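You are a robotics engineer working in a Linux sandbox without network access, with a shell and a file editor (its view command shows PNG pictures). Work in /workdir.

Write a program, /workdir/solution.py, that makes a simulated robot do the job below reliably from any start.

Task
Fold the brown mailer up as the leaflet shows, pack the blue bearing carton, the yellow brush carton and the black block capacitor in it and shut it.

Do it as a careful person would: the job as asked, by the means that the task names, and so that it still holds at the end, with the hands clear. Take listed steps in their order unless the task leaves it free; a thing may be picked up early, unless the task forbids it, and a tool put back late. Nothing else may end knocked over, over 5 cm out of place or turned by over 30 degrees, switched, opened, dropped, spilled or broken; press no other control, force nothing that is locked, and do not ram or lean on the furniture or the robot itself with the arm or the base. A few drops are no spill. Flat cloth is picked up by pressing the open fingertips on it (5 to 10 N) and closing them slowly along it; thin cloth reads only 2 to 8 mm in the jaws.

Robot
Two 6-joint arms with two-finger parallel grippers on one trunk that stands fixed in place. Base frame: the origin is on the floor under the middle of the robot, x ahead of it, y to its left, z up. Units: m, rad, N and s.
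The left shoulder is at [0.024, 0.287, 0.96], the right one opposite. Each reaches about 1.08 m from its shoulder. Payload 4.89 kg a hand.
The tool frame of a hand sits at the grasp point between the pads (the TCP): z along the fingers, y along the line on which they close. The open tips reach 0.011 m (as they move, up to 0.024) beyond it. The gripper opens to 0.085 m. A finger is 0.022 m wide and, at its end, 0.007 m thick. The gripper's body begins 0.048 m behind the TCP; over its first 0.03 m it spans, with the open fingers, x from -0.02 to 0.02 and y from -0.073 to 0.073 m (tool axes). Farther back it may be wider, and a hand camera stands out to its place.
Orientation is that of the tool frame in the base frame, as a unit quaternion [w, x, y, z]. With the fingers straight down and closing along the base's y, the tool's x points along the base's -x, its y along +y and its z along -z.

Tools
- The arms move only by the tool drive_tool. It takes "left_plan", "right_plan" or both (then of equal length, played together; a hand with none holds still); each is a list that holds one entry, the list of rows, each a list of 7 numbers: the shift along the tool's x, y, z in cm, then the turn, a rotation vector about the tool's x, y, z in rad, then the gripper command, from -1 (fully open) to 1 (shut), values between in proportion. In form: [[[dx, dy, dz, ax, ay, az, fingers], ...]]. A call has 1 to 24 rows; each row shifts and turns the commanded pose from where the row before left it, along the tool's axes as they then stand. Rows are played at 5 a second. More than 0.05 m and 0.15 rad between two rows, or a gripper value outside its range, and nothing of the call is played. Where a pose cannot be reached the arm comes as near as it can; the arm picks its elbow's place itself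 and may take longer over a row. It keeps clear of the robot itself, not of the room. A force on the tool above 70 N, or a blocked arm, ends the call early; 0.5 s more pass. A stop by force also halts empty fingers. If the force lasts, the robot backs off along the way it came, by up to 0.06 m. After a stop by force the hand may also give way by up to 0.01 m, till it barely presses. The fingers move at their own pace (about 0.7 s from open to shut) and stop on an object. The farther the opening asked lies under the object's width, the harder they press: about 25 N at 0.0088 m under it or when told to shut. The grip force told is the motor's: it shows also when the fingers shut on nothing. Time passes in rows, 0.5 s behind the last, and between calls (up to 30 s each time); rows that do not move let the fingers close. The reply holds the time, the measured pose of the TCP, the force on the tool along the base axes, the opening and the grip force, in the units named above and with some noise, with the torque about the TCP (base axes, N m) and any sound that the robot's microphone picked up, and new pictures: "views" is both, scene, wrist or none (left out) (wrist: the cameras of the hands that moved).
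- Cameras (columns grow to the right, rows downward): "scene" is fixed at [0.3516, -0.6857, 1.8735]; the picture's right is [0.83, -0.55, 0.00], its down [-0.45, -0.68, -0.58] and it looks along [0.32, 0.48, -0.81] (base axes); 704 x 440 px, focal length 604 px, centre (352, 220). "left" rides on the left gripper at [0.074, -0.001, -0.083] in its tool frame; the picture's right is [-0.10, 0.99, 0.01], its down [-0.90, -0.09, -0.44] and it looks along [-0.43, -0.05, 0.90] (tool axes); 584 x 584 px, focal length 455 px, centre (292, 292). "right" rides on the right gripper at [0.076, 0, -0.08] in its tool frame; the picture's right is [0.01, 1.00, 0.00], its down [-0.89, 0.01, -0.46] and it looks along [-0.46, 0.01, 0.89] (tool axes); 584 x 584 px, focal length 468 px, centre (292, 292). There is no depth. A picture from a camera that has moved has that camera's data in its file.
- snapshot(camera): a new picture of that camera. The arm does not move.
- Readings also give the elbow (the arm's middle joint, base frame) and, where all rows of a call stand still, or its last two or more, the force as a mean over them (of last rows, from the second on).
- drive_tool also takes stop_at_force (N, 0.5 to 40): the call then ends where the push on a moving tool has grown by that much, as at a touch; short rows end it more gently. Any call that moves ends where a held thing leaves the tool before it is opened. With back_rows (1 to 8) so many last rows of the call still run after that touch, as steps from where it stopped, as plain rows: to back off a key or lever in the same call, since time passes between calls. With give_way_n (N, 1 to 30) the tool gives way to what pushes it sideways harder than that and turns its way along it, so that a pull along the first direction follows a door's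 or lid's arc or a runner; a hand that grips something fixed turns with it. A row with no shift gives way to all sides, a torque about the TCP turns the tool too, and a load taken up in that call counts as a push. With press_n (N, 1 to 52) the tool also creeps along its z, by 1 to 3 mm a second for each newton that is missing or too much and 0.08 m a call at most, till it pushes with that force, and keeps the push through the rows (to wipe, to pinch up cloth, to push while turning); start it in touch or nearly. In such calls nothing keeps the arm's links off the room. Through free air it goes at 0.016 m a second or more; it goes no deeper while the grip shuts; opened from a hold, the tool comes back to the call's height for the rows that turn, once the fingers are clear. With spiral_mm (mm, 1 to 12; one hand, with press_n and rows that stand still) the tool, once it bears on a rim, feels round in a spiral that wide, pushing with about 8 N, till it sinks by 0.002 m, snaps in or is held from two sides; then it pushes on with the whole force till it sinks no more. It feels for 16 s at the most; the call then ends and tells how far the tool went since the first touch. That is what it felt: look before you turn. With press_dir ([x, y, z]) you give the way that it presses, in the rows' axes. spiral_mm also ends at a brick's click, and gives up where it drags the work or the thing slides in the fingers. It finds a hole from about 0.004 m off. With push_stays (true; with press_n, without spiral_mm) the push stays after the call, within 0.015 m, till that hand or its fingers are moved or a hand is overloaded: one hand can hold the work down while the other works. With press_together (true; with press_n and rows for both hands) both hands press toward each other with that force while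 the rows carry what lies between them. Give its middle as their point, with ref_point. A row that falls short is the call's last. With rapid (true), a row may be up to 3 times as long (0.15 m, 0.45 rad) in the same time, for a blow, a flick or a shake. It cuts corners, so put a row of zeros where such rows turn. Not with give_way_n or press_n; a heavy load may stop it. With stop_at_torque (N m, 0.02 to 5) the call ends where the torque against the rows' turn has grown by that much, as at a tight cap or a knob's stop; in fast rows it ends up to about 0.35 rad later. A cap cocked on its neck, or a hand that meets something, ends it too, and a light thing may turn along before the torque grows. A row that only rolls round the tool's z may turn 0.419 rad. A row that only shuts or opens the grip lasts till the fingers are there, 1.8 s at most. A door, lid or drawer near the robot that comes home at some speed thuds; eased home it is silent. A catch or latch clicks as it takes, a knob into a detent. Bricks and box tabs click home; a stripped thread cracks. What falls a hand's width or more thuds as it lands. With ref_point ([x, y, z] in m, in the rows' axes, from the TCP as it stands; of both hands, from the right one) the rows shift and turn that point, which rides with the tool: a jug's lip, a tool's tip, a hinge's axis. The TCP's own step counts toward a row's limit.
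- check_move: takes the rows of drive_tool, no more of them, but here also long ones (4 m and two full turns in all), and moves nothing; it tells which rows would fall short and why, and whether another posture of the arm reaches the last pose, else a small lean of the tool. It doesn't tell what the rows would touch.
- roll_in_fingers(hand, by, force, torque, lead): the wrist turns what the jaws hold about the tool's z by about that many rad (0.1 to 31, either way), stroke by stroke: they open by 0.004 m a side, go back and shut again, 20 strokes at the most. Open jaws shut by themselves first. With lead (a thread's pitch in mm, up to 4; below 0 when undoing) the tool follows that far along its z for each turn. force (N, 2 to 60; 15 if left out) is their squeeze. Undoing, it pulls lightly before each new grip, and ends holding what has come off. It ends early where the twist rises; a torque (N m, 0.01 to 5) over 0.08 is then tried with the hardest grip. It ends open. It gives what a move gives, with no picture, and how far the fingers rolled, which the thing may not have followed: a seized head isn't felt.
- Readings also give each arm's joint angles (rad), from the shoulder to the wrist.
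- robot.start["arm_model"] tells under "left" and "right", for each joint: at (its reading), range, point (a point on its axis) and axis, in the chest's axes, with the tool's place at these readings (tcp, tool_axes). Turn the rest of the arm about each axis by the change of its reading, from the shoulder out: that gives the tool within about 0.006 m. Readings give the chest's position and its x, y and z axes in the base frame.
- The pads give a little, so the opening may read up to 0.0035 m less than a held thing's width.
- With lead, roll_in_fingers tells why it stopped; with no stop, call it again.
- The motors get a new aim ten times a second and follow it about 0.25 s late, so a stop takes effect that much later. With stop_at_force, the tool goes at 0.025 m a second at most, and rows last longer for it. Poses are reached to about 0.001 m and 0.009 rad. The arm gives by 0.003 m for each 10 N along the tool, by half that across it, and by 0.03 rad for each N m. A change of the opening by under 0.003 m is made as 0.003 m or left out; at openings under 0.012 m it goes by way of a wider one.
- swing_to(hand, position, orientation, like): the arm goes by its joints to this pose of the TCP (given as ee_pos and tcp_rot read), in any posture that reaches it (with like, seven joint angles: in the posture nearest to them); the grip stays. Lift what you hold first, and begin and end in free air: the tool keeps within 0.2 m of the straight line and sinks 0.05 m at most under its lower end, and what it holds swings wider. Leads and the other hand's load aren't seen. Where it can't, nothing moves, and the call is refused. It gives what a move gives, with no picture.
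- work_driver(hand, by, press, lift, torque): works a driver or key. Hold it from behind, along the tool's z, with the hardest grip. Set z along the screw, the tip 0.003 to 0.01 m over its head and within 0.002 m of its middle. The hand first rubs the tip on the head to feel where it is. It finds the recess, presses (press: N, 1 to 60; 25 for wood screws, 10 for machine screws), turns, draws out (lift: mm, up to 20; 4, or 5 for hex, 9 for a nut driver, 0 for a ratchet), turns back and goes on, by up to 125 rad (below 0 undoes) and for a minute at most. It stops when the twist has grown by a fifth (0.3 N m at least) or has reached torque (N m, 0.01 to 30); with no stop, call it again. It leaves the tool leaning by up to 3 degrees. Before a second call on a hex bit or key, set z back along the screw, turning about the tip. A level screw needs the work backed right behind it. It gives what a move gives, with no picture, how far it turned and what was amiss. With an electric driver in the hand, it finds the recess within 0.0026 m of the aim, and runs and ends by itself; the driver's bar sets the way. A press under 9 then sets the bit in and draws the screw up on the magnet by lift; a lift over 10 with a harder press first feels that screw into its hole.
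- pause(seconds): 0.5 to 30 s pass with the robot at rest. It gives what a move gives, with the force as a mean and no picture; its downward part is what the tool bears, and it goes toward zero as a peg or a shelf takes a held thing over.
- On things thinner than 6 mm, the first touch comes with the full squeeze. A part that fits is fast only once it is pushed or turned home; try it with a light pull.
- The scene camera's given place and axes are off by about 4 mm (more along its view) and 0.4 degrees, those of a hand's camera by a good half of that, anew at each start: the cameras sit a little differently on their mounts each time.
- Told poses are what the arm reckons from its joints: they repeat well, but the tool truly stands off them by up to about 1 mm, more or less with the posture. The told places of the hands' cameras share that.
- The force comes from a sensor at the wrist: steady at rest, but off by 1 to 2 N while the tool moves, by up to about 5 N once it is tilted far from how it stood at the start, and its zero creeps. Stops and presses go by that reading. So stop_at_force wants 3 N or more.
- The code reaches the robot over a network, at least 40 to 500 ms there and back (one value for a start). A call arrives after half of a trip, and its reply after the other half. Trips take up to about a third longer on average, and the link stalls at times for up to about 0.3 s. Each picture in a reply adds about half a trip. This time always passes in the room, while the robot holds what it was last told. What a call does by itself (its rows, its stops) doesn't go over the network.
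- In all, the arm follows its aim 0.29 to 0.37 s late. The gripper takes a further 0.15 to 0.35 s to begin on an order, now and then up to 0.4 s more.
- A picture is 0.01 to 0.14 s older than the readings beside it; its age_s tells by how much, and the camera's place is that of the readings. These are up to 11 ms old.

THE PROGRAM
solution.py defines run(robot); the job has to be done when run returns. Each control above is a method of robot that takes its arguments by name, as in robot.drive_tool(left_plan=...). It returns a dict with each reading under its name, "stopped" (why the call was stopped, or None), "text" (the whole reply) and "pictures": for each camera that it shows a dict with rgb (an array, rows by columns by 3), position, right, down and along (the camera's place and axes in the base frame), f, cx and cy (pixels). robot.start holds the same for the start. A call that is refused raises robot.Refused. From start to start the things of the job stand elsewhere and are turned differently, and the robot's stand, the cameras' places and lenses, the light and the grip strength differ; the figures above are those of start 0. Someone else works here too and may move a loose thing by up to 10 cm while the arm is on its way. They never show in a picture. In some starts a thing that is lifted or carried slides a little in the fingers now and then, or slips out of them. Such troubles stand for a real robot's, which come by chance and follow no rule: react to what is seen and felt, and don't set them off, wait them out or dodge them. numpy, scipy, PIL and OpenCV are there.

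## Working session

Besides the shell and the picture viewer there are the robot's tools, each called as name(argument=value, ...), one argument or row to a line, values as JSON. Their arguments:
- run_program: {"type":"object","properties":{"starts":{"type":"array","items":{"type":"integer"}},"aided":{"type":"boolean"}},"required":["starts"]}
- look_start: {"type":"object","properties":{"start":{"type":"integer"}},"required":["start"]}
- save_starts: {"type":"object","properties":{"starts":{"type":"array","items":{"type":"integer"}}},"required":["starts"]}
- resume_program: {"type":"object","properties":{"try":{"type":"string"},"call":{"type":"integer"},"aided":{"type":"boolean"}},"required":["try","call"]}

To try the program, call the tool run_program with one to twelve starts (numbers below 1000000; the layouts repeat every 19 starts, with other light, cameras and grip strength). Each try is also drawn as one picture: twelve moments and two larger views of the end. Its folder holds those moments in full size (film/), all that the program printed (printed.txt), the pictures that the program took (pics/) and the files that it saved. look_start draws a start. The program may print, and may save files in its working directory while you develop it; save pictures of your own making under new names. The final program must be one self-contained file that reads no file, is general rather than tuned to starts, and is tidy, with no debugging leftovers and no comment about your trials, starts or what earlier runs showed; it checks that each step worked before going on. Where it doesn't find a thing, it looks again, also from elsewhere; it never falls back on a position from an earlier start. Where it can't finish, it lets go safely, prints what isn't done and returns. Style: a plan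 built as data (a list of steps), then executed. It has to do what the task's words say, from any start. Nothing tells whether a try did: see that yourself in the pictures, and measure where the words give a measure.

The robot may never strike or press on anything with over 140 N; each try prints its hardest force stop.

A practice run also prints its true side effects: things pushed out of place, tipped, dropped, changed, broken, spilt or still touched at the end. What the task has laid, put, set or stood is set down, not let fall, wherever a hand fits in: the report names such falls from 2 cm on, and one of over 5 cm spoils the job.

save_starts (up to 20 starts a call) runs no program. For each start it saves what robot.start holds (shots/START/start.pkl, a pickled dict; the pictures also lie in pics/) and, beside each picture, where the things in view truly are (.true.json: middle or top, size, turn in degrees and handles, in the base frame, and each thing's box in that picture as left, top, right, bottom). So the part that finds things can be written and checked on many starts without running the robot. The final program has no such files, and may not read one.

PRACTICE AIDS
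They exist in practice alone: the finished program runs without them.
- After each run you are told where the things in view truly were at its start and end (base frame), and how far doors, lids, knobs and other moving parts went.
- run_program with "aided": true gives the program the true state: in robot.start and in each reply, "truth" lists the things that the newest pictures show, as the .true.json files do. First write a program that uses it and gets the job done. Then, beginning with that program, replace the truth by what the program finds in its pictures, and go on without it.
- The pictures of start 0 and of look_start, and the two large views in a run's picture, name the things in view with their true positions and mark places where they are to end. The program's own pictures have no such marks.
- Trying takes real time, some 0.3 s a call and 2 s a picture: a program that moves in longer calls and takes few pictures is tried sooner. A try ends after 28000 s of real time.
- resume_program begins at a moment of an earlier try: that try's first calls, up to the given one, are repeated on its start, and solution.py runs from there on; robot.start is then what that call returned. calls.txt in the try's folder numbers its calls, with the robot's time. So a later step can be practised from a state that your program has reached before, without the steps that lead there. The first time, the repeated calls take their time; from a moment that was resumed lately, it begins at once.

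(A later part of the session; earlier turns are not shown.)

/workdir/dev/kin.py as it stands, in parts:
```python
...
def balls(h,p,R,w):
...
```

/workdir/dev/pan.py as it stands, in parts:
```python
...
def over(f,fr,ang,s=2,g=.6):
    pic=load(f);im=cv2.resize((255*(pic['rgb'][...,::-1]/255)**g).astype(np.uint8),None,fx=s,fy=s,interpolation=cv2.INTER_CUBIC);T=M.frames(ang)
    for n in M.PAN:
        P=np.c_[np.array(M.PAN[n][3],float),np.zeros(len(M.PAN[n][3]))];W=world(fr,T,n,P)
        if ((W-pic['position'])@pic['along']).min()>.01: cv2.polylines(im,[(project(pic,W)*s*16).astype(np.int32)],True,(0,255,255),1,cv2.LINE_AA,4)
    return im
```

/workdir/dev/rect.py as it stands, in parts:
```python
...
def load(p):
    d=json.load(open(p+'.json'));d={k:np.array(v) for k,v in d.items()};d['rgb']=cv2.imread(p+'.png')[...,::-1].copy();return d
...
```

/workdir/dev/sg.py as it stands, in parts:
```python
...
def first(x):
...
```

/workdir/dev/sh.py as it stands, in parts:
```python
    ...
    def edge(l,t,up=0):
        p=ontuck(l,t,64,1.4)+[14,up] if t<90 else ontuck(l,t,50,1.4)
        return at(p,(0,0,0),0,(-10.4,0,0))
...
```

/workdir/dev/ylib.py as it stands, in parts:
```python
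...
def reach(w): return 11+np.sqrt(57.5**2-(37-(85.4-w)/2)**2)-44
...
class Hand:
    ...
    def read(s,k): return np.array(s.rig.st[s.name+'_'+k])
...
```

```bash
cd /workdir
cat > dev/p1.py <<'E'
"""Fold a flat mailer into a box, pack three things in it and shut it.

Lengths are in mm and angles in degrees. Places are given in the mailer's frame:
u runs from the middle of its base toward the lid, v to the left and z up from the
table. For a hand, "out" stands for v toward its own side, so that one path serves
both hands. The plan is the list PLAN at the end of the file.
"""
import re
from collections import namedtuple

import cv2
import numpy as np
from numpy.linalg import inv, norm
from scipy.optimize import least_squares
from scipy.spatial.transform import Rotation


class Trouble(Exception):
    """The job cannot go on."""


# ---------------------------------------------------------------- geometry

def sin(angle):
    return np.sin(np.radians(angle))


def cos(angle):
    return np.cos(np.radians(angle))


def bearing(vector):
    return np.degrees(np.arctan2(vector[1], vector[0]))


def shift(x, y, z):
    frame = np.eye(4)
    frame[:3, 3] = x, y, z
    return frame


def turn(x, y, z):
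    frame = np.eye(4)
    frame[:3, :3] = cv2.Rodrigues(np.radians([float(x), y, z]))[0]
    return frame


def turn_about(pivot, rotation):
    return shift(*pivot) @ turn(*rotation) @ shift(*np.negative(pivot))


def standing(x, y, z, yaw):
    return shift(x, y, z) @ turn(0, 0, yaw)


def apply(frame, points):
    return np.asarray(points, float) @ frame[:3, :3].T + frame[:3, 3]


def rotation_between(first, second):
    """Rotation vector (rad) from one frame to another, in the axes of the first."""
    return Rotation.from_matrix(first[:3, :3].T @ second[:3, :3]).as_rotvec()


def distance(first, second):
    return norm(first[:3, 3] - second[:3, 3])


# ---------------------------------------------------------------- the mailer's shape

CARD = 2.8            # thickness
CORE = CARD / 2       # the creases lie this deep in the card
WALL_CREASE = 41.5    # |u| of the front and back walls
SIDE_CREASE = 98.4    # |v| of the side walls
EAR_CREASE = 94.9
WING_CREASE = 86.5
HEIGHT = 71.0         # of the walls, from crease to crease
LID_DEPTH = 79.4
TUCK_DEPTH = 64.0

Panel = namedtuple('Panel', 'parent pivot axis outline')


def cut_pattern():
    """The panels of the flat blank, each with the crease that joins it to its parent."""
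    def across(*half):
        return [*half, *((u, -v) for u, v in reversed(half))]

    def along(*half):
        return [*half, *((-u, v) for u, v in reversed(half))]

    def panel(parent, pivot, axis, outline, side=1):
        return Panel(parent, np.array([pivot[0], side * pivot[1], 0]), side * np.array([*axis, 0]),
                     np.array([(u, side * v, 0) for u, v in outline], float))

    panels = {
        'base': panel(None, (0, 0), (1, 0), across((-41.5, 98.4), (41.5, 98.4))),
        'front': panel('base', (-WALL_CREASE, 0), (0, 1),
                       across((-41.5, 95), (-112.2, 95), (-112.2, 10.5), (-104.8, 7.4))),
        'back': panel('base', (WALL_CREASE, 0), (0, -1), across((41.5, 95), (112.6, 95))),
        'lid': panel('back', (112.6, 0), (0, -1), across((112.6, 87), (192, 87))),
        'tuck': panel('lid', (192, 0), (0, -1),
                      across((192, 82), (234, 82), (245, 79), (253, 71), (256, 60))),
    }
    ear = [(44, 94.9), (44, 128), (47, 131), (94, 131), (110, 107), (111, 94.9)]
    wing = [(113.5, 86.5), (116, 104), (124, 121), (135, 136), (147, 148), (156, 148), (165, 141),
            (184, 86.5)]
    for name, side in (('left', 1), ('right', -1)):
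        for part, parent, crease, outline in (
                ('front ear', 'front', EAR_CREASE, [(-u, v) for u, v in ear]),
                ('back ear', 'back', EAR_CREASE, ear),
                ('outer', 'base', SIDE_CREASE, along((43, 98.4), (43, 170.5))),
                ('rim', f'{name} outer', 169.3, along((39.5, 169.3), (39.5, 176))),
                ('inner', f'{name} rim', 176, along((39.5, 176), (36, 243.5), (9.5, 243.5), (9.5, 246))),
                ('wing', 'lid', WING_CREASE, wing)):
            panels[f'{name} {part}'] = panel(parent, (0, crease), (1, 0), outline, side)
    return panels


def edge_marks(spacing=4):
    """Points along the edges of all panels: the panel's number, the point and the edge's direction."""
    marks = []
    for number, panel in enumerate(PANELS.values()):
        for start, end in zip(panel.outline, np.roll(panel.outline, -1, 0)):
            length = norm(end - start)
            count = int(length / spacing)
            marks += [(number, start + (end - start) * (i + .5) / count, (end - start) / length)
                      for i in range(count)]
    return map(np.array, zip(*marks))


PANELS = cut_pattern()
MARK_PANEL, MARK_POINT, MARK_DIRECTION = edge_marks()


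class Mailer(namedtuple('Mailer', 'frame folds')):
    """Where the mailer stands and how far each of its creases is folded."""

    def folded(self, folds):
        return Mailer(self.frame, {**self.folds, **folds})

    def moved(self, u, v, z, yaw):
        return Mailer(self.frame @ standing(u, v, z, yaw), self.folds)

    def panel_frames(self):
        frames = {None: self.frame @ shift(0, 0, CORE)}
        for name, panel in PANELS.items():
            frames[name] = frames[panel.parent] @ turn_about(panel.pivot, panel.axis * self.folds[name])
        return np.array([frames[name] for name in PANELS])


FLAT = dict.fromkeys(PANELS, 0.)


def on_panels(frames, panels, points):
    """Base-frame places of points that are given on the flat blank."""
    return np.einsum('nij,nj->ni', frames[panels, :3, :3], points) + frames[panels, :3, 3]


E
cat > dev/p2.py <<'E'
# ---------------------------------------------------------------- seeing the mailer

Outline = namedtuple('Outline', 'panel point pixel normal')


class Camera:
    """What has been learnt about one camera."""

    def __init__(self, name):
        self.name = name
        self.correction = np.zeros(6)
        self.doubt = np.array([2.5, 2.5, 3.5, .25, .25, .25]) * (1.7 if name == 'scene' else 1)
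        self.card = self.table = None


class View:
    """One picture, with the means to relate it to places in the room."""

    def __init__(self, camera, picture):
        self.camera = camera
        self.raw = np.asarray(picture['rgb'], np.float32)
        self.colour = cv2.GaussianBlur(self.raw, (0, 0), 1) + 2
        self.tint = np.log(self.colour[..., ::2] / self.colour[..., 1:2])
        self.shape = self.raw.shape[:2]
        self.focal = picture['f']
        self.centre = np.array([picture['cx'], picture['cy']]) - .5
        self.told = shift(*1000 * np.asarray(picture['position']))
        self.told[:3, :3] = np.transpose([picture[axis] for axis in ('right', 'down', 'along')])

    @property
    def frame(self):
        return self.told @ shift(*self.camera.correction[:3]) @ turn(*self.camera.correction[3:])

    def pixels(self, places):
        seen = apply(inv(self.frame), places)
        return self.centre + self.focal * seen[..., :2] / np.maximum(seen[..., 2:], 20)

    def grain(self, places):
        """The length that one pixel covers at these places."""
        return np.maximum(apply(inv(self.frame), places)[..., 2], 20) / self.focal

    def shows(self, pixels, margin=0):
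        return ((pixels >= margin) & (pixels <= np.subtract(self.shape[::-1], 1 + margin))).all(-1)


def sample(image, pixels):
    """Image values at a two-dimensional array of pixels."""
    return cv2.remap(image, pixels.astype(np.float32), None, cv2.INTER_LINEAR,
                     borderMode=cv2.BORDER_REPLICATE)


def coverage(view, frames):
    """The pixels that the mailer covers."""
    mask = np.zeros(view.shape, np.uint8)
    for frame, panel in zip(frames, PANELS.values()):
        for face in (-CORE, 0, CORE):
            corners = view.pixels(apply(frame, panel.outline + (0, 0, face)))
            cv2.fillPoly(mask, [np.int32(corners * 8)], 1, shift=3)
    return mask


def outline_of(view, mailer):
    """The marks that lie on the mailer's silhouette, with their outward normals in the picture."""
    frames = mailer.panel_frames()

    def pixels(points):
        return view.pixels(on_panels(frames, MARK_PANEL, points))

    middle = pixels(MARK_POINT)
    across = (pixels(MARK_POINT + MARK_DIRECTION) - middle)[:, ::-1] * (1, -1)
    across /= norm(across, axis=1, keepdims=True) + 1e-9
    thickness = pixels(MARK_POINT + (0, 0, 1)) - middle
    mask = coverage(view, frames)
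    parts = []
    for normal in (across, -across):
        point = MARK_POINT + np.sign((thickness * normal).sum(1))[:, None] * (0, 0, CORE)
        pixel = pixels(point)
        covered = sample(mask, pixel[:, None] + np.array([[-3], [2], [5]]) * normal[:, None])
        keep = (covered == (1, 0, 0)).all(1) & view.shows(pixel, 6)
        parts.append((MARK_PANEL[keep], point[keep], pixel[keep], normal[keep]))
    return Outline(*map(np.concatenate, zip(*parts)))
E
cat > dev/lib.py <<'E'
import json,pickle,glob,sys,os
exec(''.join(open(f).read() for f in sorted(glob.glob('/workdir/dev/p[1-9].py'))))
np.set_printoptions(precision=2,suppress=True,linewidth=200)
STARTS=list(range(19))+list(range(1000,1019))
def shot(s):
    th={}
    for c in('left','right','scene'):
        for t in json.load(open(f'/workdir/shots/{s}/pics/000_{c}.true.json'))['things']: th[t['name']]=t
    m=th['brown mailer']
    return pickle.load(open(f'/workdir/shots/{s}/start.pkl','rb')),th,Mailer(standing(m['centre'][0]*1000,m['centre'][1]*1000,(sum(m['foot_top_z'])+m['centre'][2])*1000/3-1.4,m['yaw']+90),FLAT)
def loadpic(p):
    d=json.load(open(p+'.json'));d['rgb']=cv2.imread(p+'.png')[...,::-1].copy();return d
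def show(ims,cols,H=None):
    ims=[cv2.resize(i,(H,H),interpolation=cv2.INTER_AREA) if H else i for i in ims]
    while len(ims)%cols: ims.append(ims[0]*0)
    cv2.imwrite('/tmp/a.png',np.vstack([np.hstack(ims[i:i+cols]) for i in range(0,len(ims),cols)]))
def bgr(v): return np.ascontiguousarray((255*(v.raw[...,::-1]/255)**.7).astype(np.uint8))
E
cat > /tmp/t.py <<'E'
exec(open('/workdir/dev/lib.py').read())
for s in STARTS[::2]:
    d,th,m=shot(s);out=[]
    for c in('scene','left'):
        v=View(Camera(c),d['pictures'][c]);o=outline_of(v,m)
        if len(o.pixel)<20: continue
        t=sample(v.tint,o.pixel[:,None]+np.array([[-8],[8]])*o.normal[:,None]);st=t[:,0]-t[:,1];k=st[:,0]>.2
        if k.sum()<10: continue
        out.append(f"{c[0]} {k.sum()}/{len(k)} card{np.median(t[k,0],0)} step{np.median(st[k],0)} sd{1.48*np.median(abs(st[k]-np.median(st[k],0)),0)}")
    print(s,*out)
E
python3 /tmp/t.py
```

```text
0 s 297/387 card[ 0.17 -0.44] step[ 0.37 -0.2 ] sd[0.02 0.02] l 291/345 card[ 0.2  -0.48] step[ 0.37 -0.19] sd[0.02 0.02]
2 s 304/388 card[ 0.15 -0.38] step[ 0.37 -0.21] sd[0.02 0.03] l 154/213 card[ 0.25 -0.31] step[ 0.3  -0.15] sd[0.03 0.01]
4 s 304/394 card[ 0.19 -0.35] step[0.38 0.01] sd[0.02 0.02] l 231/297 card[ 0.17 -0.32] step[ 0.38 -0.02] sd[0.02 0.02]
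6 s 308/390 card[ 0.27 -0.3 ] step[ 0.31 -0.14] sd[0.01 0.01] l 280/369 card[ 0.16 -0.31] step[ 0.32 -0.13] sd[0.03 0.01]
8 s 287/391 card[ 0.12 -0.35] step[ 0.29 -0.12] sd[0.02 0.01] l 325/383 card[ 0.19 -0.28] step[ 0.3 -0.1] sd[0.02 0.02]
10 s 338/391 card[ 0.19 -0.36] step[ 0.44 -0.16] sd[0.02 0.02] l 212/305 card[ 0.24 -0.23] step[ 0.42 -0.1 ] sd[0.02 0.01]
12 s 283/389 card[ 0.11 -0.26] step[ 0.36 -0.07] sd[0.01 0.02] l 161/186 card[ 0.12 -0.24] step[ 0.38 -0.08] sd[0.02 0.02]
14 s 316/392 card[ 0.24 -0.27] step[ 0.43 -0.01] sd[0.02 0.02] l 222/318 card[ 0.25 -0.18] step[ 0.38 -0.03] sd[0.02 0.02]
16 s 269/390 card[ 0.21 -0.33] step[ 0.38 -0.09] sd[0.04 0.02] l 232/302 card[ 0.29 -0.43] step[ 0.41 -0.07] sd[0.02 0.02]
18 s 289/389 card[ 0.19 -0.3 ] step[ 0.35 -0.04] sd[0.02 0.02] l 187/272 card[ 0.17 -0.27] step[ 0.37 -0.09] sd[0.02 0.02]
1001 s 287/389 card[ 0.22 -0.26] step[ 0.31 -0.13] sd[0.02 0.02] l 261/343 card[ 0.16 -0.35] step[ 0.35 -0.1 ] sd[0.02 0.02]
1003 s 305/391 card[ 0.24 -0.27] step[ 0.31 -0.09] sd[0.02 0.01] l 202/230 card[ 0.12 -0.37] step[ 0.3  -0.08] sd[0.02 0.02]
1005 s 223/383 card[ 0.21 -0.19] step[ 0.33 -0.04] sd[0.03 0.01] l 178/217 card[ 0.18 -0.2 ] step[ 0.36 -0.05] sd[0.02 0.01]
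1007 s 326/379 card[ 0.13 -0.23] step[ 0.31 -0.08] sd[0.02 0.02] l 261/299 card[ 0.2 -0.3] step[ 0.35 -0.06] sd[0.02 0.02]
1009 s 253/390 card[ 0.13 -0.29] step[ 0.39 -0.05] sd[0.03 0.02] l 224/305 card[ 0.12 -0.25] step[ 0.39 -0.05] sd[0.02 0.01]
1011 s 301/390 card[ 0.25 -0.28] step[ 0.35 -0.14] sd[0.02 0.02] l 305/382 card[ 0.17 -0.25] step[ 0.34 -0.13] sd[0.01 0.02]
1013 s 315/388 card[ 0.17 -0.14] step[ 0.34 -0.06] sd[0.01 0.01] l 266/365 card[ 0.22 -0.17] step[ 0.32 -0.02] sd[0.01 0.02]
1015 s 277/391 card[ 0.11 -0.39] step[ 0.32 -0.16] sd[0.02 0.02] l 336/388 card[ 0.23 -0.44] step[ 0.35 -0.2 ] sd[0.02 0.02]
1017 s 295/391 card[ 0.21 -0.35] step[ 0.32 -0.12] sd[0.02 0.02] l 255/326 card[ 0.14 -0.26] step[ 0.33 -0.11] sd[0.02 0.02]
```

```bash
cd /workdir && python3 - <<'E'
s=open('dev/p2.py').read()
s=s.replace("        self.card = self.table = None\n","        self.card = np.array([.18, -.3])    # tints, as log(red / green) and log(blue / green)\n        self.table = np.array([-.18, -.2])\n")
s+='''

def card_on_table(view, inside, outside):
    """How much a pair of tints looks like card beside the table top, from 0 to 1."""
    odd = inside - outside - (view.camera.card - view.camera.table).astype(np.float32)
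    return np.clip(1.4 - np.hypot(odd[..., 0], odd[..., 1]) / .17, 0, 1)


def find_edges(view, outline, span):
    """Move each point of the outline onto the card's edge within span pixels, or leave it out."""
    offsets = np.arange(-span - 3, span + 4)
    across = outline.pixel[:, None] + offsets[:, None] * outline.normal[:, None]
    tint, colour = sample(view.tint, across), sample(view.colour, across)
    redness = colour[..., 0] - colour[..., 1] * np.exp((view.camera.card + view.camera.table)[0] / 2)
    slope = redness[:, 2:-4] - redness[:, 4:-2]
    likeness = card_on_table(view, tint[:, :-6], tint[:, 6:]) * view.shows(across[:, 3:-3], 3)
    rows, best = np.arange(len(slope)), 1 + (slope * likeness)[:, 1:-1].argmax(1)
    before, peak, after = (slope[rows, best + i] for i in (-1, 0, 1))
    keep = (likeness[rows, best] > .5) & (peak >= np.maximum(before, after))
    offset = best - span + (after - before) / (4 * peak - 2 * before - 2 * after + 1e-6)
    found = outline._replace(pixel=outline.pixel + offset[:, None] * outline.normal)
    return Outline(*(part[keep] for part in found))


def misfit(view, frames, edges):
    """How far the edges lie from the model, in units of what can be expected of the picture."""
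    places = on_panels(frames, edges.panel, edges.point)
    return ((view.pixels(places) - edges.pixel) * edges.normal).sum(1) / np.hypot(.5, .5 / view.grain(places))


def flanks(view, mailer, apart):
    """Places just inside and just outside the silhouette, and the panels they belong to."""
    outline = outline_of(view, mailer)
    places = on_panels(mailer.panel_frames(), outline.panel, outline.point)
    outward = apart * outline.normal @ view.frame[:3, :2].T
    return np.array([places - outward, places + outward]), outline.panel


def search(views, mailer, reach, swing, step):
    """The best of a grid of places and turns around the mailer's present one."""
    line = np.arange(-reach, reach + 1, step)
    grid = np.array([(x, y, 0) for x in line for y in line if np.hypot(x, y) <= reach], np.float32)
    yaws = np.linspace(-swing, swing, 2 * round(swing / step * 2.5) + 1)
    score = np.zeros((len(yaws), len(grid)))
    for view in views:
        for row, yaw in zip(score, yaws):
            places = flanks(view, mailer.moved(0, 0, 0, yaw), step * .8)[0][:, ::4]
            inside, outside = view.pixels(grid[:, None] + places[:, None])
            likeness = card_on_table(view, sample(view.tint, inside), sample(view.tint, outside))
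            row += (likeness * view.shows(inside) * view.shows(outside)).sum(1)
    best_yaw, best_place = np.unravel_index(score.argmax(), score.shape)
    return Mailer(shift(*grid[best_place]) @ mailer.frame @ turn(0, 0, yaws[best_yaw]), mailer.folds)


def refine(views, mailer, loose=(), height_doubt=1e-3, calibrate=False):
    """Fit the mailer's place and its loose folds, and if asked the cameras too, to the edges seen."""
    cameras = list({view.camera.name: view.camera for view in views}.values()) if calibrate else []

    def changed(x):
        for camera, correction in zip(cameras, x[4 + len(loose):].reshape(-1, 6)):
            camera.correction = correction * camera.doubt
        folds = {name: mailer.folds[name] + 3 * more for name, more in zip(loose, x[4:])}
        return mailer.moved(*x[:4] * (6, 6, height_doubt, 3)).folded(folds)

    def residuals(x):
        frames = changed(x).panel_frames()
        off = np.concatenate([misfit(view, frames, found) for view, found in zip(views, edges)])
        return np.concatenate([.4 * np.sign(off) * np.sqrt(slack * np.log1p(off ** 2 / slack)), x])

    x = np.concatenate([np.zeros(4 + len(loose)), *(camera.correction / camera.doubt for camera in cameras)])
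    for span, slack in ((12, 25), (6, 6), (3, 2)):
        now = changed(x)
        edges = [find_edges(view, outline_of(view, now), 2 + int(span / view.grain(now.frame[:3, 3])))
                 for view in views]
        x = least_squares(residuals, x, method='lm', xtol=1e-4, ftol=1e-4).x
    return changed(x)


def agreement(views, mailer):
    """The number of points of the mailer's outline at which the pictures show its edge."""
    frames = mailer.panel_frames()
    return sum(int((abs(misfit(view, frames, find_edges(view, outline_of(view, mailer), 5))) < 2.5).sum())
               for view in views)


def learn_tints(view, mailer):
    """Take the tints of card and table, as this camera shows them, from beside the mailer's edges."""
    edges = find_edges(view, outline_of(view, mailer), 8)
    if len(edges.pixel) > 20:
        tints = sample(view.tint, edges.pixel[:, None] + np.array([[-6], [6]]) * edges.normal[:, None])
        view.camera.card, view.camera.table = np.median(tints, 0)
'''
s=s.replace('''    """Image values at a two-dimensional array of pixels."""
''','''    """Image values at a two-dimensional array of pixels."""
    if not pixels.size:
        return np.zeros(pixels.shape[:2] + image.shape[2:], image.dtype)
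''')
open('dev/p2.py','w').write(s)
E
cat > /tmp/t.py <<'E'
exec(open('/workdir/dev/lib.py').read())
import time
def err(a,b):
    D=inv(b.frame)@a.frame;return np.array([*D[:3,3],bearing(D[:2,0])]).round(1)
for s in STARTS:
    d,th,m=shot(s);t0=time.time()
    vs=[View(Camera(c),d['pictures'][c]) for c in('scene',)]
    a=search(vs,Mailer(standing(750,0,730,0),FLAT),320,48,10);t1=time.time()
    vs.append(View(Camera('left'),d['pictures']['left']))
    b=refine(vs,a,(),30,True)
    print(s,err(a,m),err(b,m),agreement(vs[:1],b),agreement(vs[1:],b),round(t1-t0,1),round(time.time()-t1,1))
E
python3 /tmp/t.py
```

```text
0 [ 4.5  7.7  2.1 -0. ] [ 0.7  5.5  2.8 -0.1] 288 299 1.3 0.1
1 [-3.2 11.9  8.1  1. ] [-2.8  4.7  4.9 -0.4] 379 321 1.2 0.2
2 [-4.   0.8 -2.9 -1. ] [ 0.2  2.3 -0.1 -0.1] 246 174 1.2 0.1
3 [-7.7 -8.1  5.7 -1. ] [-2.  -0.8  5.7  0.2] 339 310 1.2 0.2
4 [ 4.3 -3.2  2.7  1. ] [ 0.3  2.2  3.1 -0.2] 290 215 1.1 0.1
5 [  0.1 -13.   -8.3   1. ] [-2.1 -1.9  6.  -0.8] 308 241 1.2 0.2
6 [ 1.3 -3.9  4.1  0. ] [-2.4 -1.8  3.9  0.3] 307 249 1.1 0.1
7 [-4.7  6.3  7.7  1. ] [-1.2  2.2  3.2  0.2] 323 244 1.1 0.1
8 [ 6.3 -7.8 -8.3 -2. ] [-1.   1.   6.1 -0.3] 328 281 1.1 0.1
9 [ 7.6 -6.4 -8.3  1. ] [0.5 0.8 7.7 0.1] 225 160 1.2 0.1
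10 [ 0.1  5.1  5.1 -2. ] [-1.1  3.7  2.1 -0.2] 315 214 1.2 0.2
11 [ 1.7  6.5 -1.3  0. ] [-0.9  6.3  3.5  0.5] 354 223 1.2 0.1
12 [ 5.4  9.1  1.7 -2. ] [-0.8  2.3  3.9 -0.1] 309 164 1.2 0.1
13 [-2.5 -3.7  3.7  1. ] [-2.2  0.4  2.4 -0.2] 248 146 1.0 0.1
14 [  3.8 -11.8  -2.9   0. ] [ 0.4 -0.9  6.8 -0.6] 248 255 1.2 0.1
15 [-2.5  3.3  2.7 -1. ] [-1.4  3.7  4.9 -0. ] 334 261 1.1 0.1
16 [12.6  3.9  1.7  2. ] [1.3 4.4 1.4 0.4] 273 229 1.2 0.1
17 [12.6  5.9  2.1 -1. ] [ 3.3  5.2  3.4 -0.2] 383 153 1.2 0.2
18 [6.9 2.2 8.7 2. ] [ 0.   1.9  4.1 -0. ] 296 195 1.2 0.1
1000 [-4.1  6.   1.7 -2. ] [-0.5 -0.9  1.9 -0.1] 296 212 1.2 0.1
1001 [1.4 9.9 3.7 1. ] [0.2 7.3 2.8 0.3] 305 277 1.1 0.1
1002 [ 2.4  8.2 -2.9  0. ] [ 1.6  4.5 -0.2 -0.4] 237 278 1.3 0.1
1003 [-11.7  -0.6   2.7  -1. ] [-4.7 -0.7  3.9 -0.2] 308 190 1.1 0.1
1004 [  8.4 -10.4   1.7   2. ] [-1.7 -1.9  4.1  0.2] 301 140 1.2 0.2
1005 [-17.3   8.5   2.1  -1. ] [-4.1  4.4  2.3 -0.5] 250 189 1.1 0.2
1006 [  7.6 -17.7   8.7   2. ] [-0.8 -2.   4.9 -0.4] 301 147 1.2 0.2
1007 [  3.2 -12.2   2.1  -0. ] [ 0.9  2.3  1.7 -0.3] 365 249 1.1 0.1
1008 [-3.   1.9  8.1  1. ] [-0.1  2.4  1.9 -0.1] 287 238 1.3 0.1
1009 [ 5.9  1.3 -2.9 -1. ] [1.4 1.6 2.6 0. ] 250 227 1.3 0.1
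1010 [-4.8  1.5  5.7 -1. ] [-2.   0.   5.   0.4] 357 167 1.2 0.1
1011 [ 4.3 -3.2  2.7  1. ] [ 2.8  0.9  3.6 -0.2] 325 313 1.2 0.1
1012 [ 7.5 17.7 -8.3  1. ] [-0.2  3.7  5.1 -0.2] 373 348 1.1 0.1
1013 [-9.5  6.4  4.1  0. ] [-1.9  4.3  6.   0.5] 319 254 1.1 0.1
1014 [-4.7  5.3  7.7  1. ] [-2.5  4.6  4.6  0.2] 311 291 1.2 0.1
1015 [18.4 -0.5 -8.3 -2. ] [ 2.8 -0.4  1.6 -0. ] 305 294 1.2 0.1
1016 [-3.3  2.7 -8.3  1. ] [0.  1.6 1.5 0. ] 357 287 1.2 0.1
1017 [ -6.3 -16.3   5.1  -2. ] [-2.1 -4.3  6.6 -0.4] 302 243 1.2 0.1
1018 [-6.  -5.4 -1.3  0. ] [-2.2 -0.5  9.   0.4] 238 250 1.2 0.1
```

```bash
cd /workdir && cat > /tmp/t.py <<'E'
exec(open('/workdir/dev/lib.py').read())
acc=np.zeros((400*3,270*3,3));wt=np.zeros((400*3,270*3,1));cs=[]
U,V=np.meshgrid(275-np.arange(1200)/3,265-np.arange(810)/3,indexing='ij')
for s in STARTS:
    d,th,m=shot(s)
    v=View(Camera('left'),d['pictures']['left']);learn_tints(v,m)
    b=refine([v],m,(),1e-3,True);cs.append(v.camera.correction)
    px=v.pixels(apply(b.frame,np.stack([U,V,U*0+2.8],-1)));im=sample(v.raw,px);ok=(v.shows(px)&(im[...,1]>.35*np.median(im[...,1])))[...,None]
    acc+=ok*im/np.median(im[...,1][ok[...,0]]);wt+=ok
print(np.mean(cs,0),np.std(cs,0))
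im=np.clip(acc/np.maximum(wt,1)*130,0,255).astype(np.uint8)[...,::-1].copy()
for p in MARK_POINT: 
    r,c=round((275-p[0])*3),round((265-p[1])*3)
    if c<810: im[r,c]=(255,0,0)
cv2.imwrite('/tmp/a.png',cv2.resize(np.rot90(im).copy(),None,fx=1.3,fy=1.3))
E
python3 /tmp/t.py
```

```text
[-0.38 -0.67  2.91 -0.11  0.04  0.04] [0.27 0.55 2.49 0.13 0.11 0.05]
```

View /tmp/a.png

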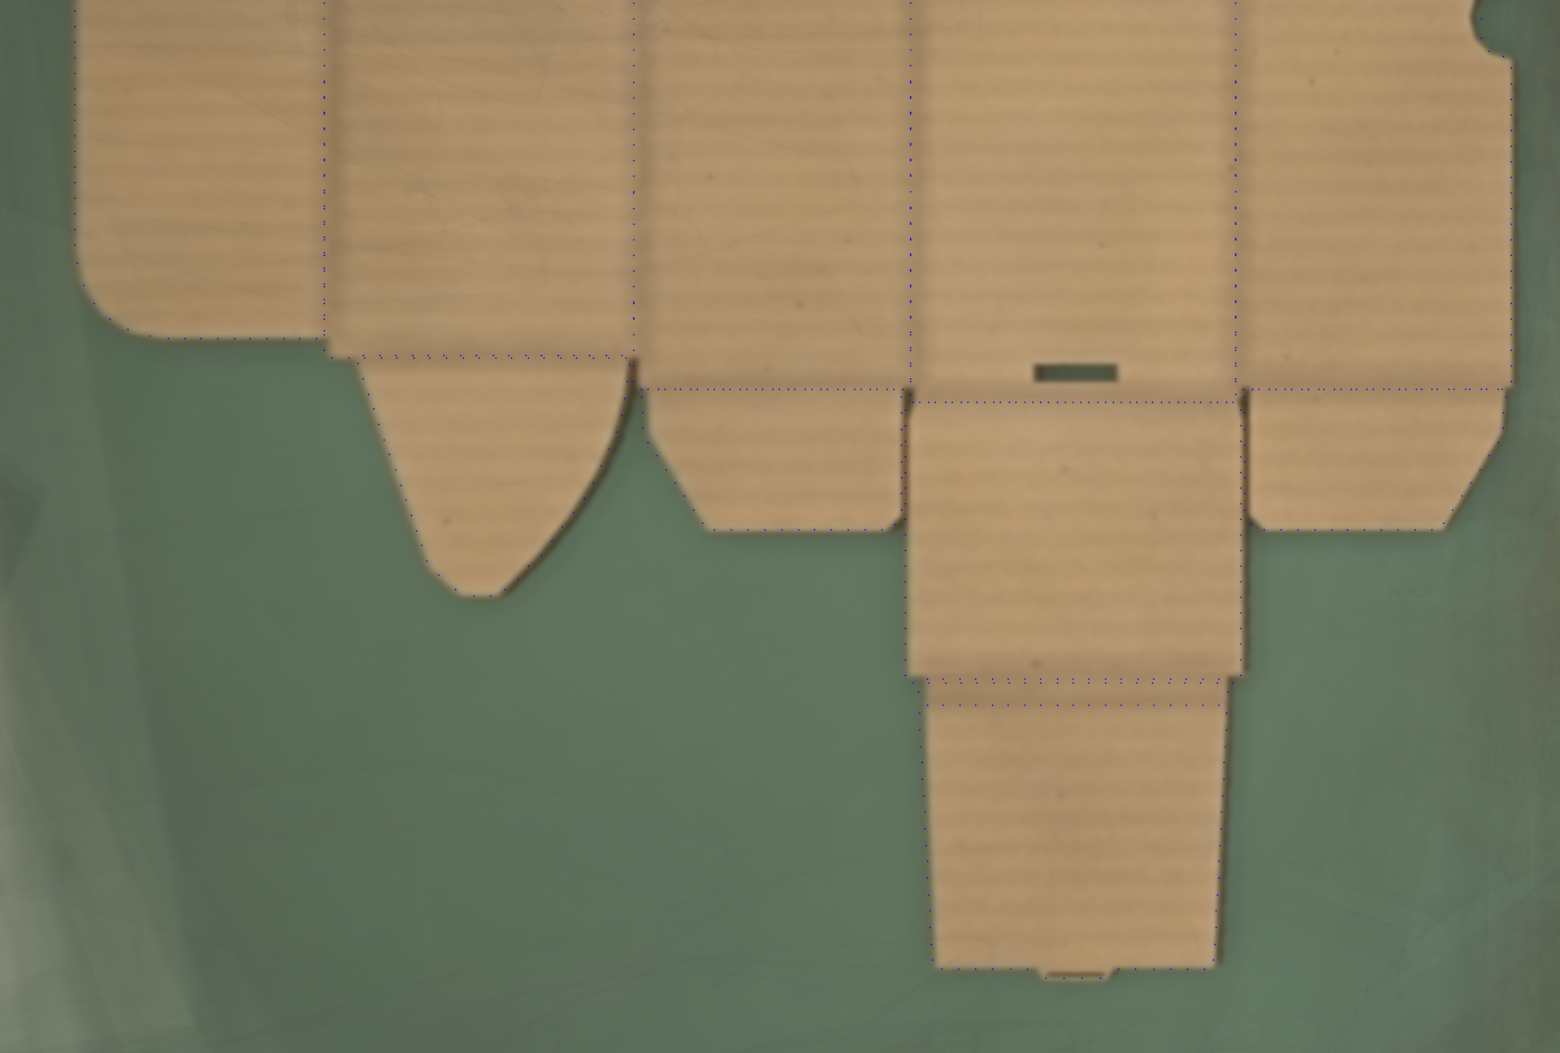

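```bash
cd /workdir && python3 - <<'E'
s=open('dev/p1.py').read()
s=s.replace("across((-41.5, 95), (-112.2, 95), (-112.2, 10.5), (-104.8, 7.4))","across((-41.5, 96), (-112.7, 96), (-112.7, 10.5), (-105, 7.4))")
s=s.replace("across((41.5, 95), (112.6, 95))","across((41.5, 96), (112.6, 96))").replace("across((112.6, 87), (192, 87))","across((112.6, 88), (192, 88))")
s=s.replace("across((192, 82), (234, 82), (245, 79), (253, 71), (256, 60))","across((192, 83), (237, 83), (248, 80), (256, 72), (259, 61))")
s=s.replace("[(44, 94.9), (44, 128), (47, 131), (94, 131), (110, 107), (111, 94.9)]","[(44.5, 94.9), (44.5, 129), (48, 132.4), (95.5, 132.4), (110.7, 108), (111, 94.9)]")
s=s.replace("""[(113.5, 86.5), (116, 104), (124, 121), (135, 136), (147, 148), (156, 148), (165, 141),
            (184, 86.5)]""","""[(115, 86.5), (118.5, 105), (127, 122), (137, 137), (149, 149.7), (159, 149.7), (167, 142),
            (185.5, 86.5)]""")
s=s.replace("(36, 243.5), (9.5, 243.5), (9.5, 246)","(36.7, 246), (9.5, 246), (9.5, 248.5)")
open('dev/p1.py','w').write(s)
E
cat > /tmp/t.py <<'E'
exec(open('/workdir/dev/lib.py').read())
res={};E=[];S=[]
for s in STARTS:
    d,th,m=shot(s)
    v=View(Camera('left'),d['pictures']['left']);learn_tints(v,m)
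    w=View(Camera('scene'),d['pictures']['scene']);learn_tints(w,m)
    b=refine([v,w],m,(),30,True);D=inv(m.frame)@b.frame;E.append([*D[:3,3],bearing(D[:2,0])]);S.append(w.camera.correction)
    for c,v in(('l',v),('s',w)):
        e=find_edges(v,outline_of(v,b),4);P=on_panels(b.panel_frames(),e.panel,e.point)
        r=-((v.pixels(P)-e.pixel)*e.normal).sum(1)*v.grain(P)
        for k,p,x in zip(e.panel,e.point,r):
            n=list(PANELS)[k];O=PANELS[n].outline[:,:2];N=np.roll(O,-1,0);j=(norm(O-p[:2],axis=1)+norm(N-p[:2],axis=1)-norm(N-O,axis=1)).argmin()
            res.setdefault((n,j,*((O[j]+N[j])/2).round()),{}).setdefault(c,[]).append(x)
print(np.mean(E,0),np.std(E,0),np.mean(S,0),np.std(S,0))
for k in sorted(res):
    if len(res[k].get('l',[]))>25: print(k[0],int(k[2]),int(k[3]),*[f'{c}{np.median(x):+.1f}' for c,x in res[k].items()],end=' | ')
E
python3 /tmp/t.py
```

```text
[ 1.07  0.57 -0.35 -0.09] [1.09 1.69 1.82 0.3 ] [-0.2   0.62 -2.92  0.    0.    0.02] [1.73 1.48 3.97 0.23 0.24 0.26]
front -113 53 l+0.2 s+0.3 | front -109 9 l-0.1 s-0.5 | front -105 0 l-1.7 s-1.6 | front -109 -9 l-0.9 s-0.6 | front -113 -53 l+0.2 s+0.3 | left back ear 72 132 l+0.5 s+0.2 | left back ear 103 120 l-0.4 s-0.2 | left front ear -72 132 l+0.3 s+0.2 | left front ear -103 120 l-0.5 s-0.4 | left front ear -111 101 l-0.2 s+0.0 | left inner 38 211 l-0.7 s-0.5 | left inner 23 246 l-0.1 s+0.0 | left inner 0 248 l+0.1 s-0.1 | left inner -23 246 l-0.2 s+0.0 | left inner -38 211 l-0.6 s-0.4 | left outer 43 134 l+0.0 s+0.2 | left outer 0 170 l+0.1 s+0.3 | left outer -43 134 l+0.1 s+0.2 | left rim 40 173 s+0.7 l-0.7 | left wing 123 114 l-0.2 s+0.1 | left wing 132 130 l-0.3 s-0.1 | left wing 143 143 l-0.8 s-0.6 | left wing 154 150 l-0.1 s-0.6 | left wing 163 146 l-0.0 s-0.0 | left wing 176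 114 l+0.6 s+0.9 | lid 152 88 s+0.3 l+0.7 | lid 192 0 s+0.5 l+0.8 | right back ear 72 -132 l+0.3 s+0.2 | right back ear 103 -120 l-0.3 s-0.2 | right front ear -72 -132 l+0.3 s+0.2 | right front ear -103 -120 l-0.1 s-0.4 | right front ear -111 -101 l-0.3 s+0.0 | right inner 38 -211 l-0.6 s-0.3 | right inner 23 -246 l-0.2 s+0.0 | right inner -38 -211 l-0.8 s-0.5 | right outer 43 -134 l+0.0 s+0.2 | right outer -43 -134 l-0.1 s+0.1 | right wing 123 -114 s+0.2 l+0.1 | right wing 132 -130 s+0.1 l+0.0 | right wing 143 -143 s-0.5 l-0.4 | right wing 176 -114 s+0.8 l+0.6 | tuck 214 83 l+0.0 s-0.2 | tuck 242 82 l+0.1 s-0.3 | tuck 252 76 l-0.1 s-0.4 | tuck 258 66 l-0.2 s-0.4 | tuck 259 0 l-0.3 s-0.4 | tuck 258 -66 l-0.2 s-0.4 | tuck 252 -76 l-0.2 s-0.3 | tuck 242 -82 l-0.0 s-0.2 | tuck 214 -83 l+0.0 s-0.2 | 
```

```bash
cd /workdir && sed -i 's/along((39.5, 169.3), (39.5, 176))/along((39, 169.3), (39, 176))/; s/along((39.5, 176), (36.7, 246)/along((39, 176), (36, 246)/; s/(185.5, 86.5)/(186.5, 86.5)/; s/(48, 132.4), (95.5, 132.4), (110.7, 108)/(48, 132.7), (95, 132.7), (110.3, 108)/; s/(-105, 7.4))/(-105, 7.4), (-102, 1))/' dev/p1.py && cat > /tmp/t.py <<'E'
exec(open('/workdir/dev/lib.py').read())
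sys.path.insert(0,'/workdir/dev');import kin,model as M
DOWN=np.diag([-1.,1,-1,1])
def att(side,f,i,s): return turn(-side*i,-f,0)@turn(0,0,-side*s)@DOWN
F=standing(700,0,728,0)
def at(side,p,o,w): return F@shift(p[0],p[1]*side,p[2])@att(side,*o)@shift(0,0,-M.reach(w))
mo=cv2.imread('runs/045_start8/pics/340_left.png').astype(float);mo=(mo.max(2)<62)&(np.arange(584)[:,None]>300)
def view(T):
    R=T[:3,:3];return View(Camera('left'),dict(rgb=np.zeros((584,584,3)),f=460,cx=292,cy=292,position=apply(T,(75,0,-82))/1000,right=R@[0,1,0],down=R@[-.9,0,-.436],along=R@[-.436,0,.9]))
S1={'front':90,'back':62};S2={**S1,**{f'{s} {e} ear':75 for s in('left','right') for e in('front','back')}}
S3={**S2,**{f'{s} {e}':90 for s in('left','right') for e in('outer','rim','inner','front ear','back ear')}};S4={**S3,'back':90,'left wing':90,'right wing':90,'tuck':28}
ims=[]
H=at(-1,(-41.5,66,46),(0,8,90),0)
for p,o in(((-20,165,175),(15,8,45)),((-5,140,195),(12,10,60)),((10,130,200),(5,12,80)),((-30,120,200),(20,12,50))):
    T=at(1,p,o,85);print(p,o,'gap',kin.gap(kin.balls('left',T[:3,3]/1000,T[:3,:3],85),kin.balls('right',H[:3,3]/1000,H[:3,:3],0)))
    for S in(S1,S2,S3,S4):
        v=view(T);m=Mailer(F,FLAT).folded(S);fr=m.panel_frames();im=np.zeros((584,584,3),np.uint8)+np.uint8([90,120,90]);im[coverage(v,fr)>0]=(110,160,200)
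        for f,pn in zip(fr,PANELS.values()): cv2.polylines(im,[np.int32(v.pixels(apply(f,pn.outline)))],True,(40,60,90),2)
        cv2.polylines(im,[np.int32(v.pixels(apply(F,[(-75,300,0),(-75,-300,0)])))],False,(0,0,0),3)
        im[mo]//=3;ims.append(im[::-1,::-1])
show(ims,4,270)
E
python3 /tmp/t.py
```

```text
(-20, 165, 175) (15, 8, 45) gap 0.14404252977553597
(-5, 140, 195) (12, 10, 60) gap 0.1327397061190907
(10, 130, 200) (5, 12, 80) gap 0.13988970927810768
(-30, 120, 200) (20, 12, 50) gap 0.10962484367660295
```

View /tmp/a.png

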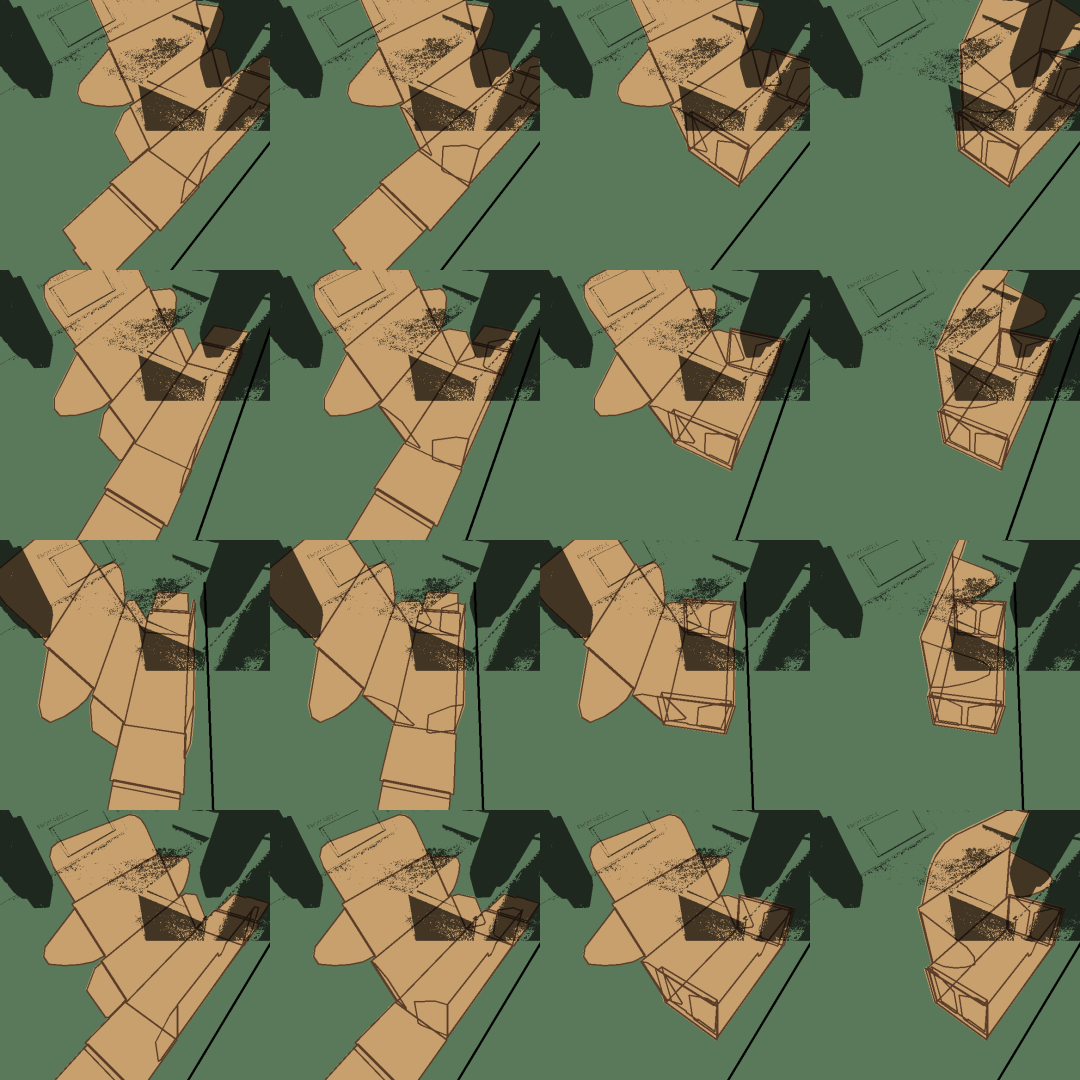

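```bash
cd /workdir && cat > /tmp/t.py <<'E'
exec(open('/workdir/dev/lib.py').read())
ims=[];B=[]
for r in('2','8','13','16'):
    for f in sorted(glob.glob(f'runs/045_start{r}/pics/*right.json')):
        d=json.load(open(f))
        if abs(d['along'][0]-.6)<.035 and abs(d['along'][1])<.05 and d['position'][2]>.92 and d['position'][1]<-.15:
            v=View(Camera('right'),loadpic(f[:-5]));ims.append(bgr(v))
show(ims[:12],6,260)
names=('blue bearing carton','yellow brush carton','black block capacitor')
out={n:[] for n in names}
for s in STARTS:
    d,th,m=shot(s);v=View(Camera('scene'),d['pictures']['scene']);learn_tints(v,m);b=refine([v],m);cb=np.median(v.colour[coverage(v,b.panel_frames())>0][:,1])
    for n in names:
        if n in th:
            P=np.array(th[n]['centre'])*1000+(0,0,8)+b.frame[:3,3]-m.frame[:3,3]+np.array([(x,y,0) for x in range(-10,11,4) for y in range(-10,11,4)]);px=v.pixels(P)[None]
            out[n].append([*np.median(sample(v.tint,px)[0],0)-v.camera.card,np.median(sample(v.colour,px)[0,:,1])/cb])
for n in names: print(n,*np.percentile(out[n],[5,50,95],axis=0))
# finger clearance in the fixed order
for s in range(19):
    th={**shot(s+1007 if s<12 else s+988)[1],**shot(s)[1]};o=[]
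    def pts(t): return apply(standing(*np.array(t['centre'])*1000,t['yaw']),[(x*t['size'][0]*500,y*t['size'][1]*500,0) for x in np.linspace(-1,1,15) for y in np.linspace(-1,1,15)])
    order=[names[1],names[2],names[0]]
    for i,n in enumerate(order):
        t=th[n];sz=np.array(t['size'])*1000;yaw=t['yaw']+(90 if sz[0]<sz[1] else 0);wd=sz[:2].min();c=np.array(t['centre'])*1000;g=99
        for k in order[i+1:]:
            q=abs(apply(inv(standing(*c,yaw)),pts(th[k])));q=q[q[:,0]<14]
            if len(q): g=min(g,q[:,1].min()-wd/2)
        o.append(f"{n[:3]} gap {g:.0f} r {np.hypot(c[0]-60,c[1]+420):.0f} yaw {(yaw+70)%180-70:.0f}")
    print(s,*o,sep=' | ')
E
python3 /tmp/t.py; grep -h "^picked\|^down" runs/045_start8/printed.txt | cut -c1-130
```

```text
blue bearing carton [-0.78  0.19  0.42] [-0.62  0.71  0.66] [-0.16  0.82  0.95]
yellow brush carton [-0.03 -1.28  0.75] [ 0.03 -1.01  0.92] [ 0.07 -0.53  1.13]
black block capacitor [-0.19  0.19  0.41] [-0.16  0.23  0.52] [-0.12  0.3   0.8 ]
0 | yel gap 99 r 768 yaw -48 | bla gap 99 r 861 yaw 101 | blu gap 99 r 666 yaw -2
1 | yel gap 56 r 739 yaw -53 | bla gap 99 r 830 yaw -13 | blu gap 99 r 644 yaw 95
2 | yel gap 99 r 829 yaw 10 | bla gap 99 r 917 yaw -50 | blu gap 99 r 716 yaw 27
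3 | yel gap 99 r 773 yaw -18 | bla gap 99 r 862 yaw 0 | blu gap 99 r 683 yaw -32
4 | yel gap 22 r 831 yaw 106 | bla gap 99 r 925 yaw 23 | blu gap 99 r 760 yaw -30
5 | yel gap 20 r 731 yaw 71 | bla gap 99 r 637 yaw 29 | blu gap 99 r 798 yaw 57
6 | yel gap 99 r 801 yaw 2 | bla gap 99 r 878 yaw 71 | blu gap 99 r 710 yaw 21
7 | yel gap 99 r 783 yaw -54 | bla gap 99 r 664 yaw 0 | blu gap 99 r 862 yaw -17
8 | yel gap 24 r 737 yaw 72 | bla gap 99 r 839 yaw -2 | blu gap 99 r 670 yaw -31
9 | yel gap 99 r 864 yaw -5 | bla gap 99 r 963 yaw -59 | blu gap 99 r 777 yaw 17
10 | yel gap 44 r 815 yaw 108 | bla gap 99 r 927 yaw 83 | blu gap 99 r 732 yaw 94
11 | yel gap 48 r 835 yaw 55 | bla gap 99 r 761 yaw -57 | blu gap 99 r 903 yaw -45
12 | yel gap 99 r 771 yaw 12 | bla gap 99 r 845 yaw -6 | blu gap 99 r 674 yaw -34
13 | yel gap 99 r 712 yaw -18 | bla gap 99 r 783 yaw -9 | blu gap 99 r 647 yaw -21
14 | yel gap 99 r 796 yaw -7 | bla gap 99 r 887 yaw 56 | blu gap 99 r 714 yaw -53
15 | yel gap 77 r 763 yaw -60 | bla gap 99 r 833 yaw 105 | blu gap 99 r 667 yaw 51
16 | yel gap 40 r 859 yaw 104 | bla gap 99 r 932 yaw 102 | blu gap 99 r 783 yaw -34
17 | yel gap 99 r 780 yaw 42 | bla gap 99 r 895 yaw 57 | blu gap 99 r 701 yaw -4
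18 | yel gap 52 r 697 yaw 95 | bla gap 99 r 795 yaw -54 | blu gap 99 r 604 yaw 102
down t 187.9 L[-41.9 64.8 46.5] F[-0.7 -0.4 3. ] w2.9 R[ -1.7 -77.4 31.8] F[-0.1 0.8 1.5] w54.5
down t 268.4 L[-0. 77.2 31.4] F[-0.9 -0.4 1.4] w54.5 R[-41.3 -64.2 45.6] F[ 0.  0.6 -0.1] w2.9
picked t 314.6 L[-60.9 259.8 199.5] F[-0.3 -1.1 -0.8] w0.0 R[ 79.8 -246.6  16.4] F[0.1 0.4 0.5] w37.9
down t 326.0 L[-60.9 259.8 199.5] F[ 0.1 -1.1 -1. ] w0.0 R[ 2.1 51.5 16.7] F[-0.3 0.2 0.6] w37.9
picked t 343.5 L[-60.9 259.8 199.5] F[-0.4 -1.1 -0.8] w0.0 R[ 184.2 -253.8  16.6] F[0. 0.8 0. ] w30.0
down t 354.9 L[-61. 259.8 199.5] F[-0.6 -0.9 -0.2] w0.0 R[ 1.5 -48.7 15.4] F[-0.6 0.8 3.2] w30.0
picked t 373.2 L[-60.9 259.8 199.5] F[ 0. -1. -0.7] w0.0 R[  9.4 -242.7  15.7] F[-0.3 0.8 0. ] w43.9
down t 382.5 L[-61. 259.8 199.5] F[-0.4 -0. -0.2] w0.0 R[ 1.3 -1.4 9.4] F[-0.  0.3 1.2] w43.9
```

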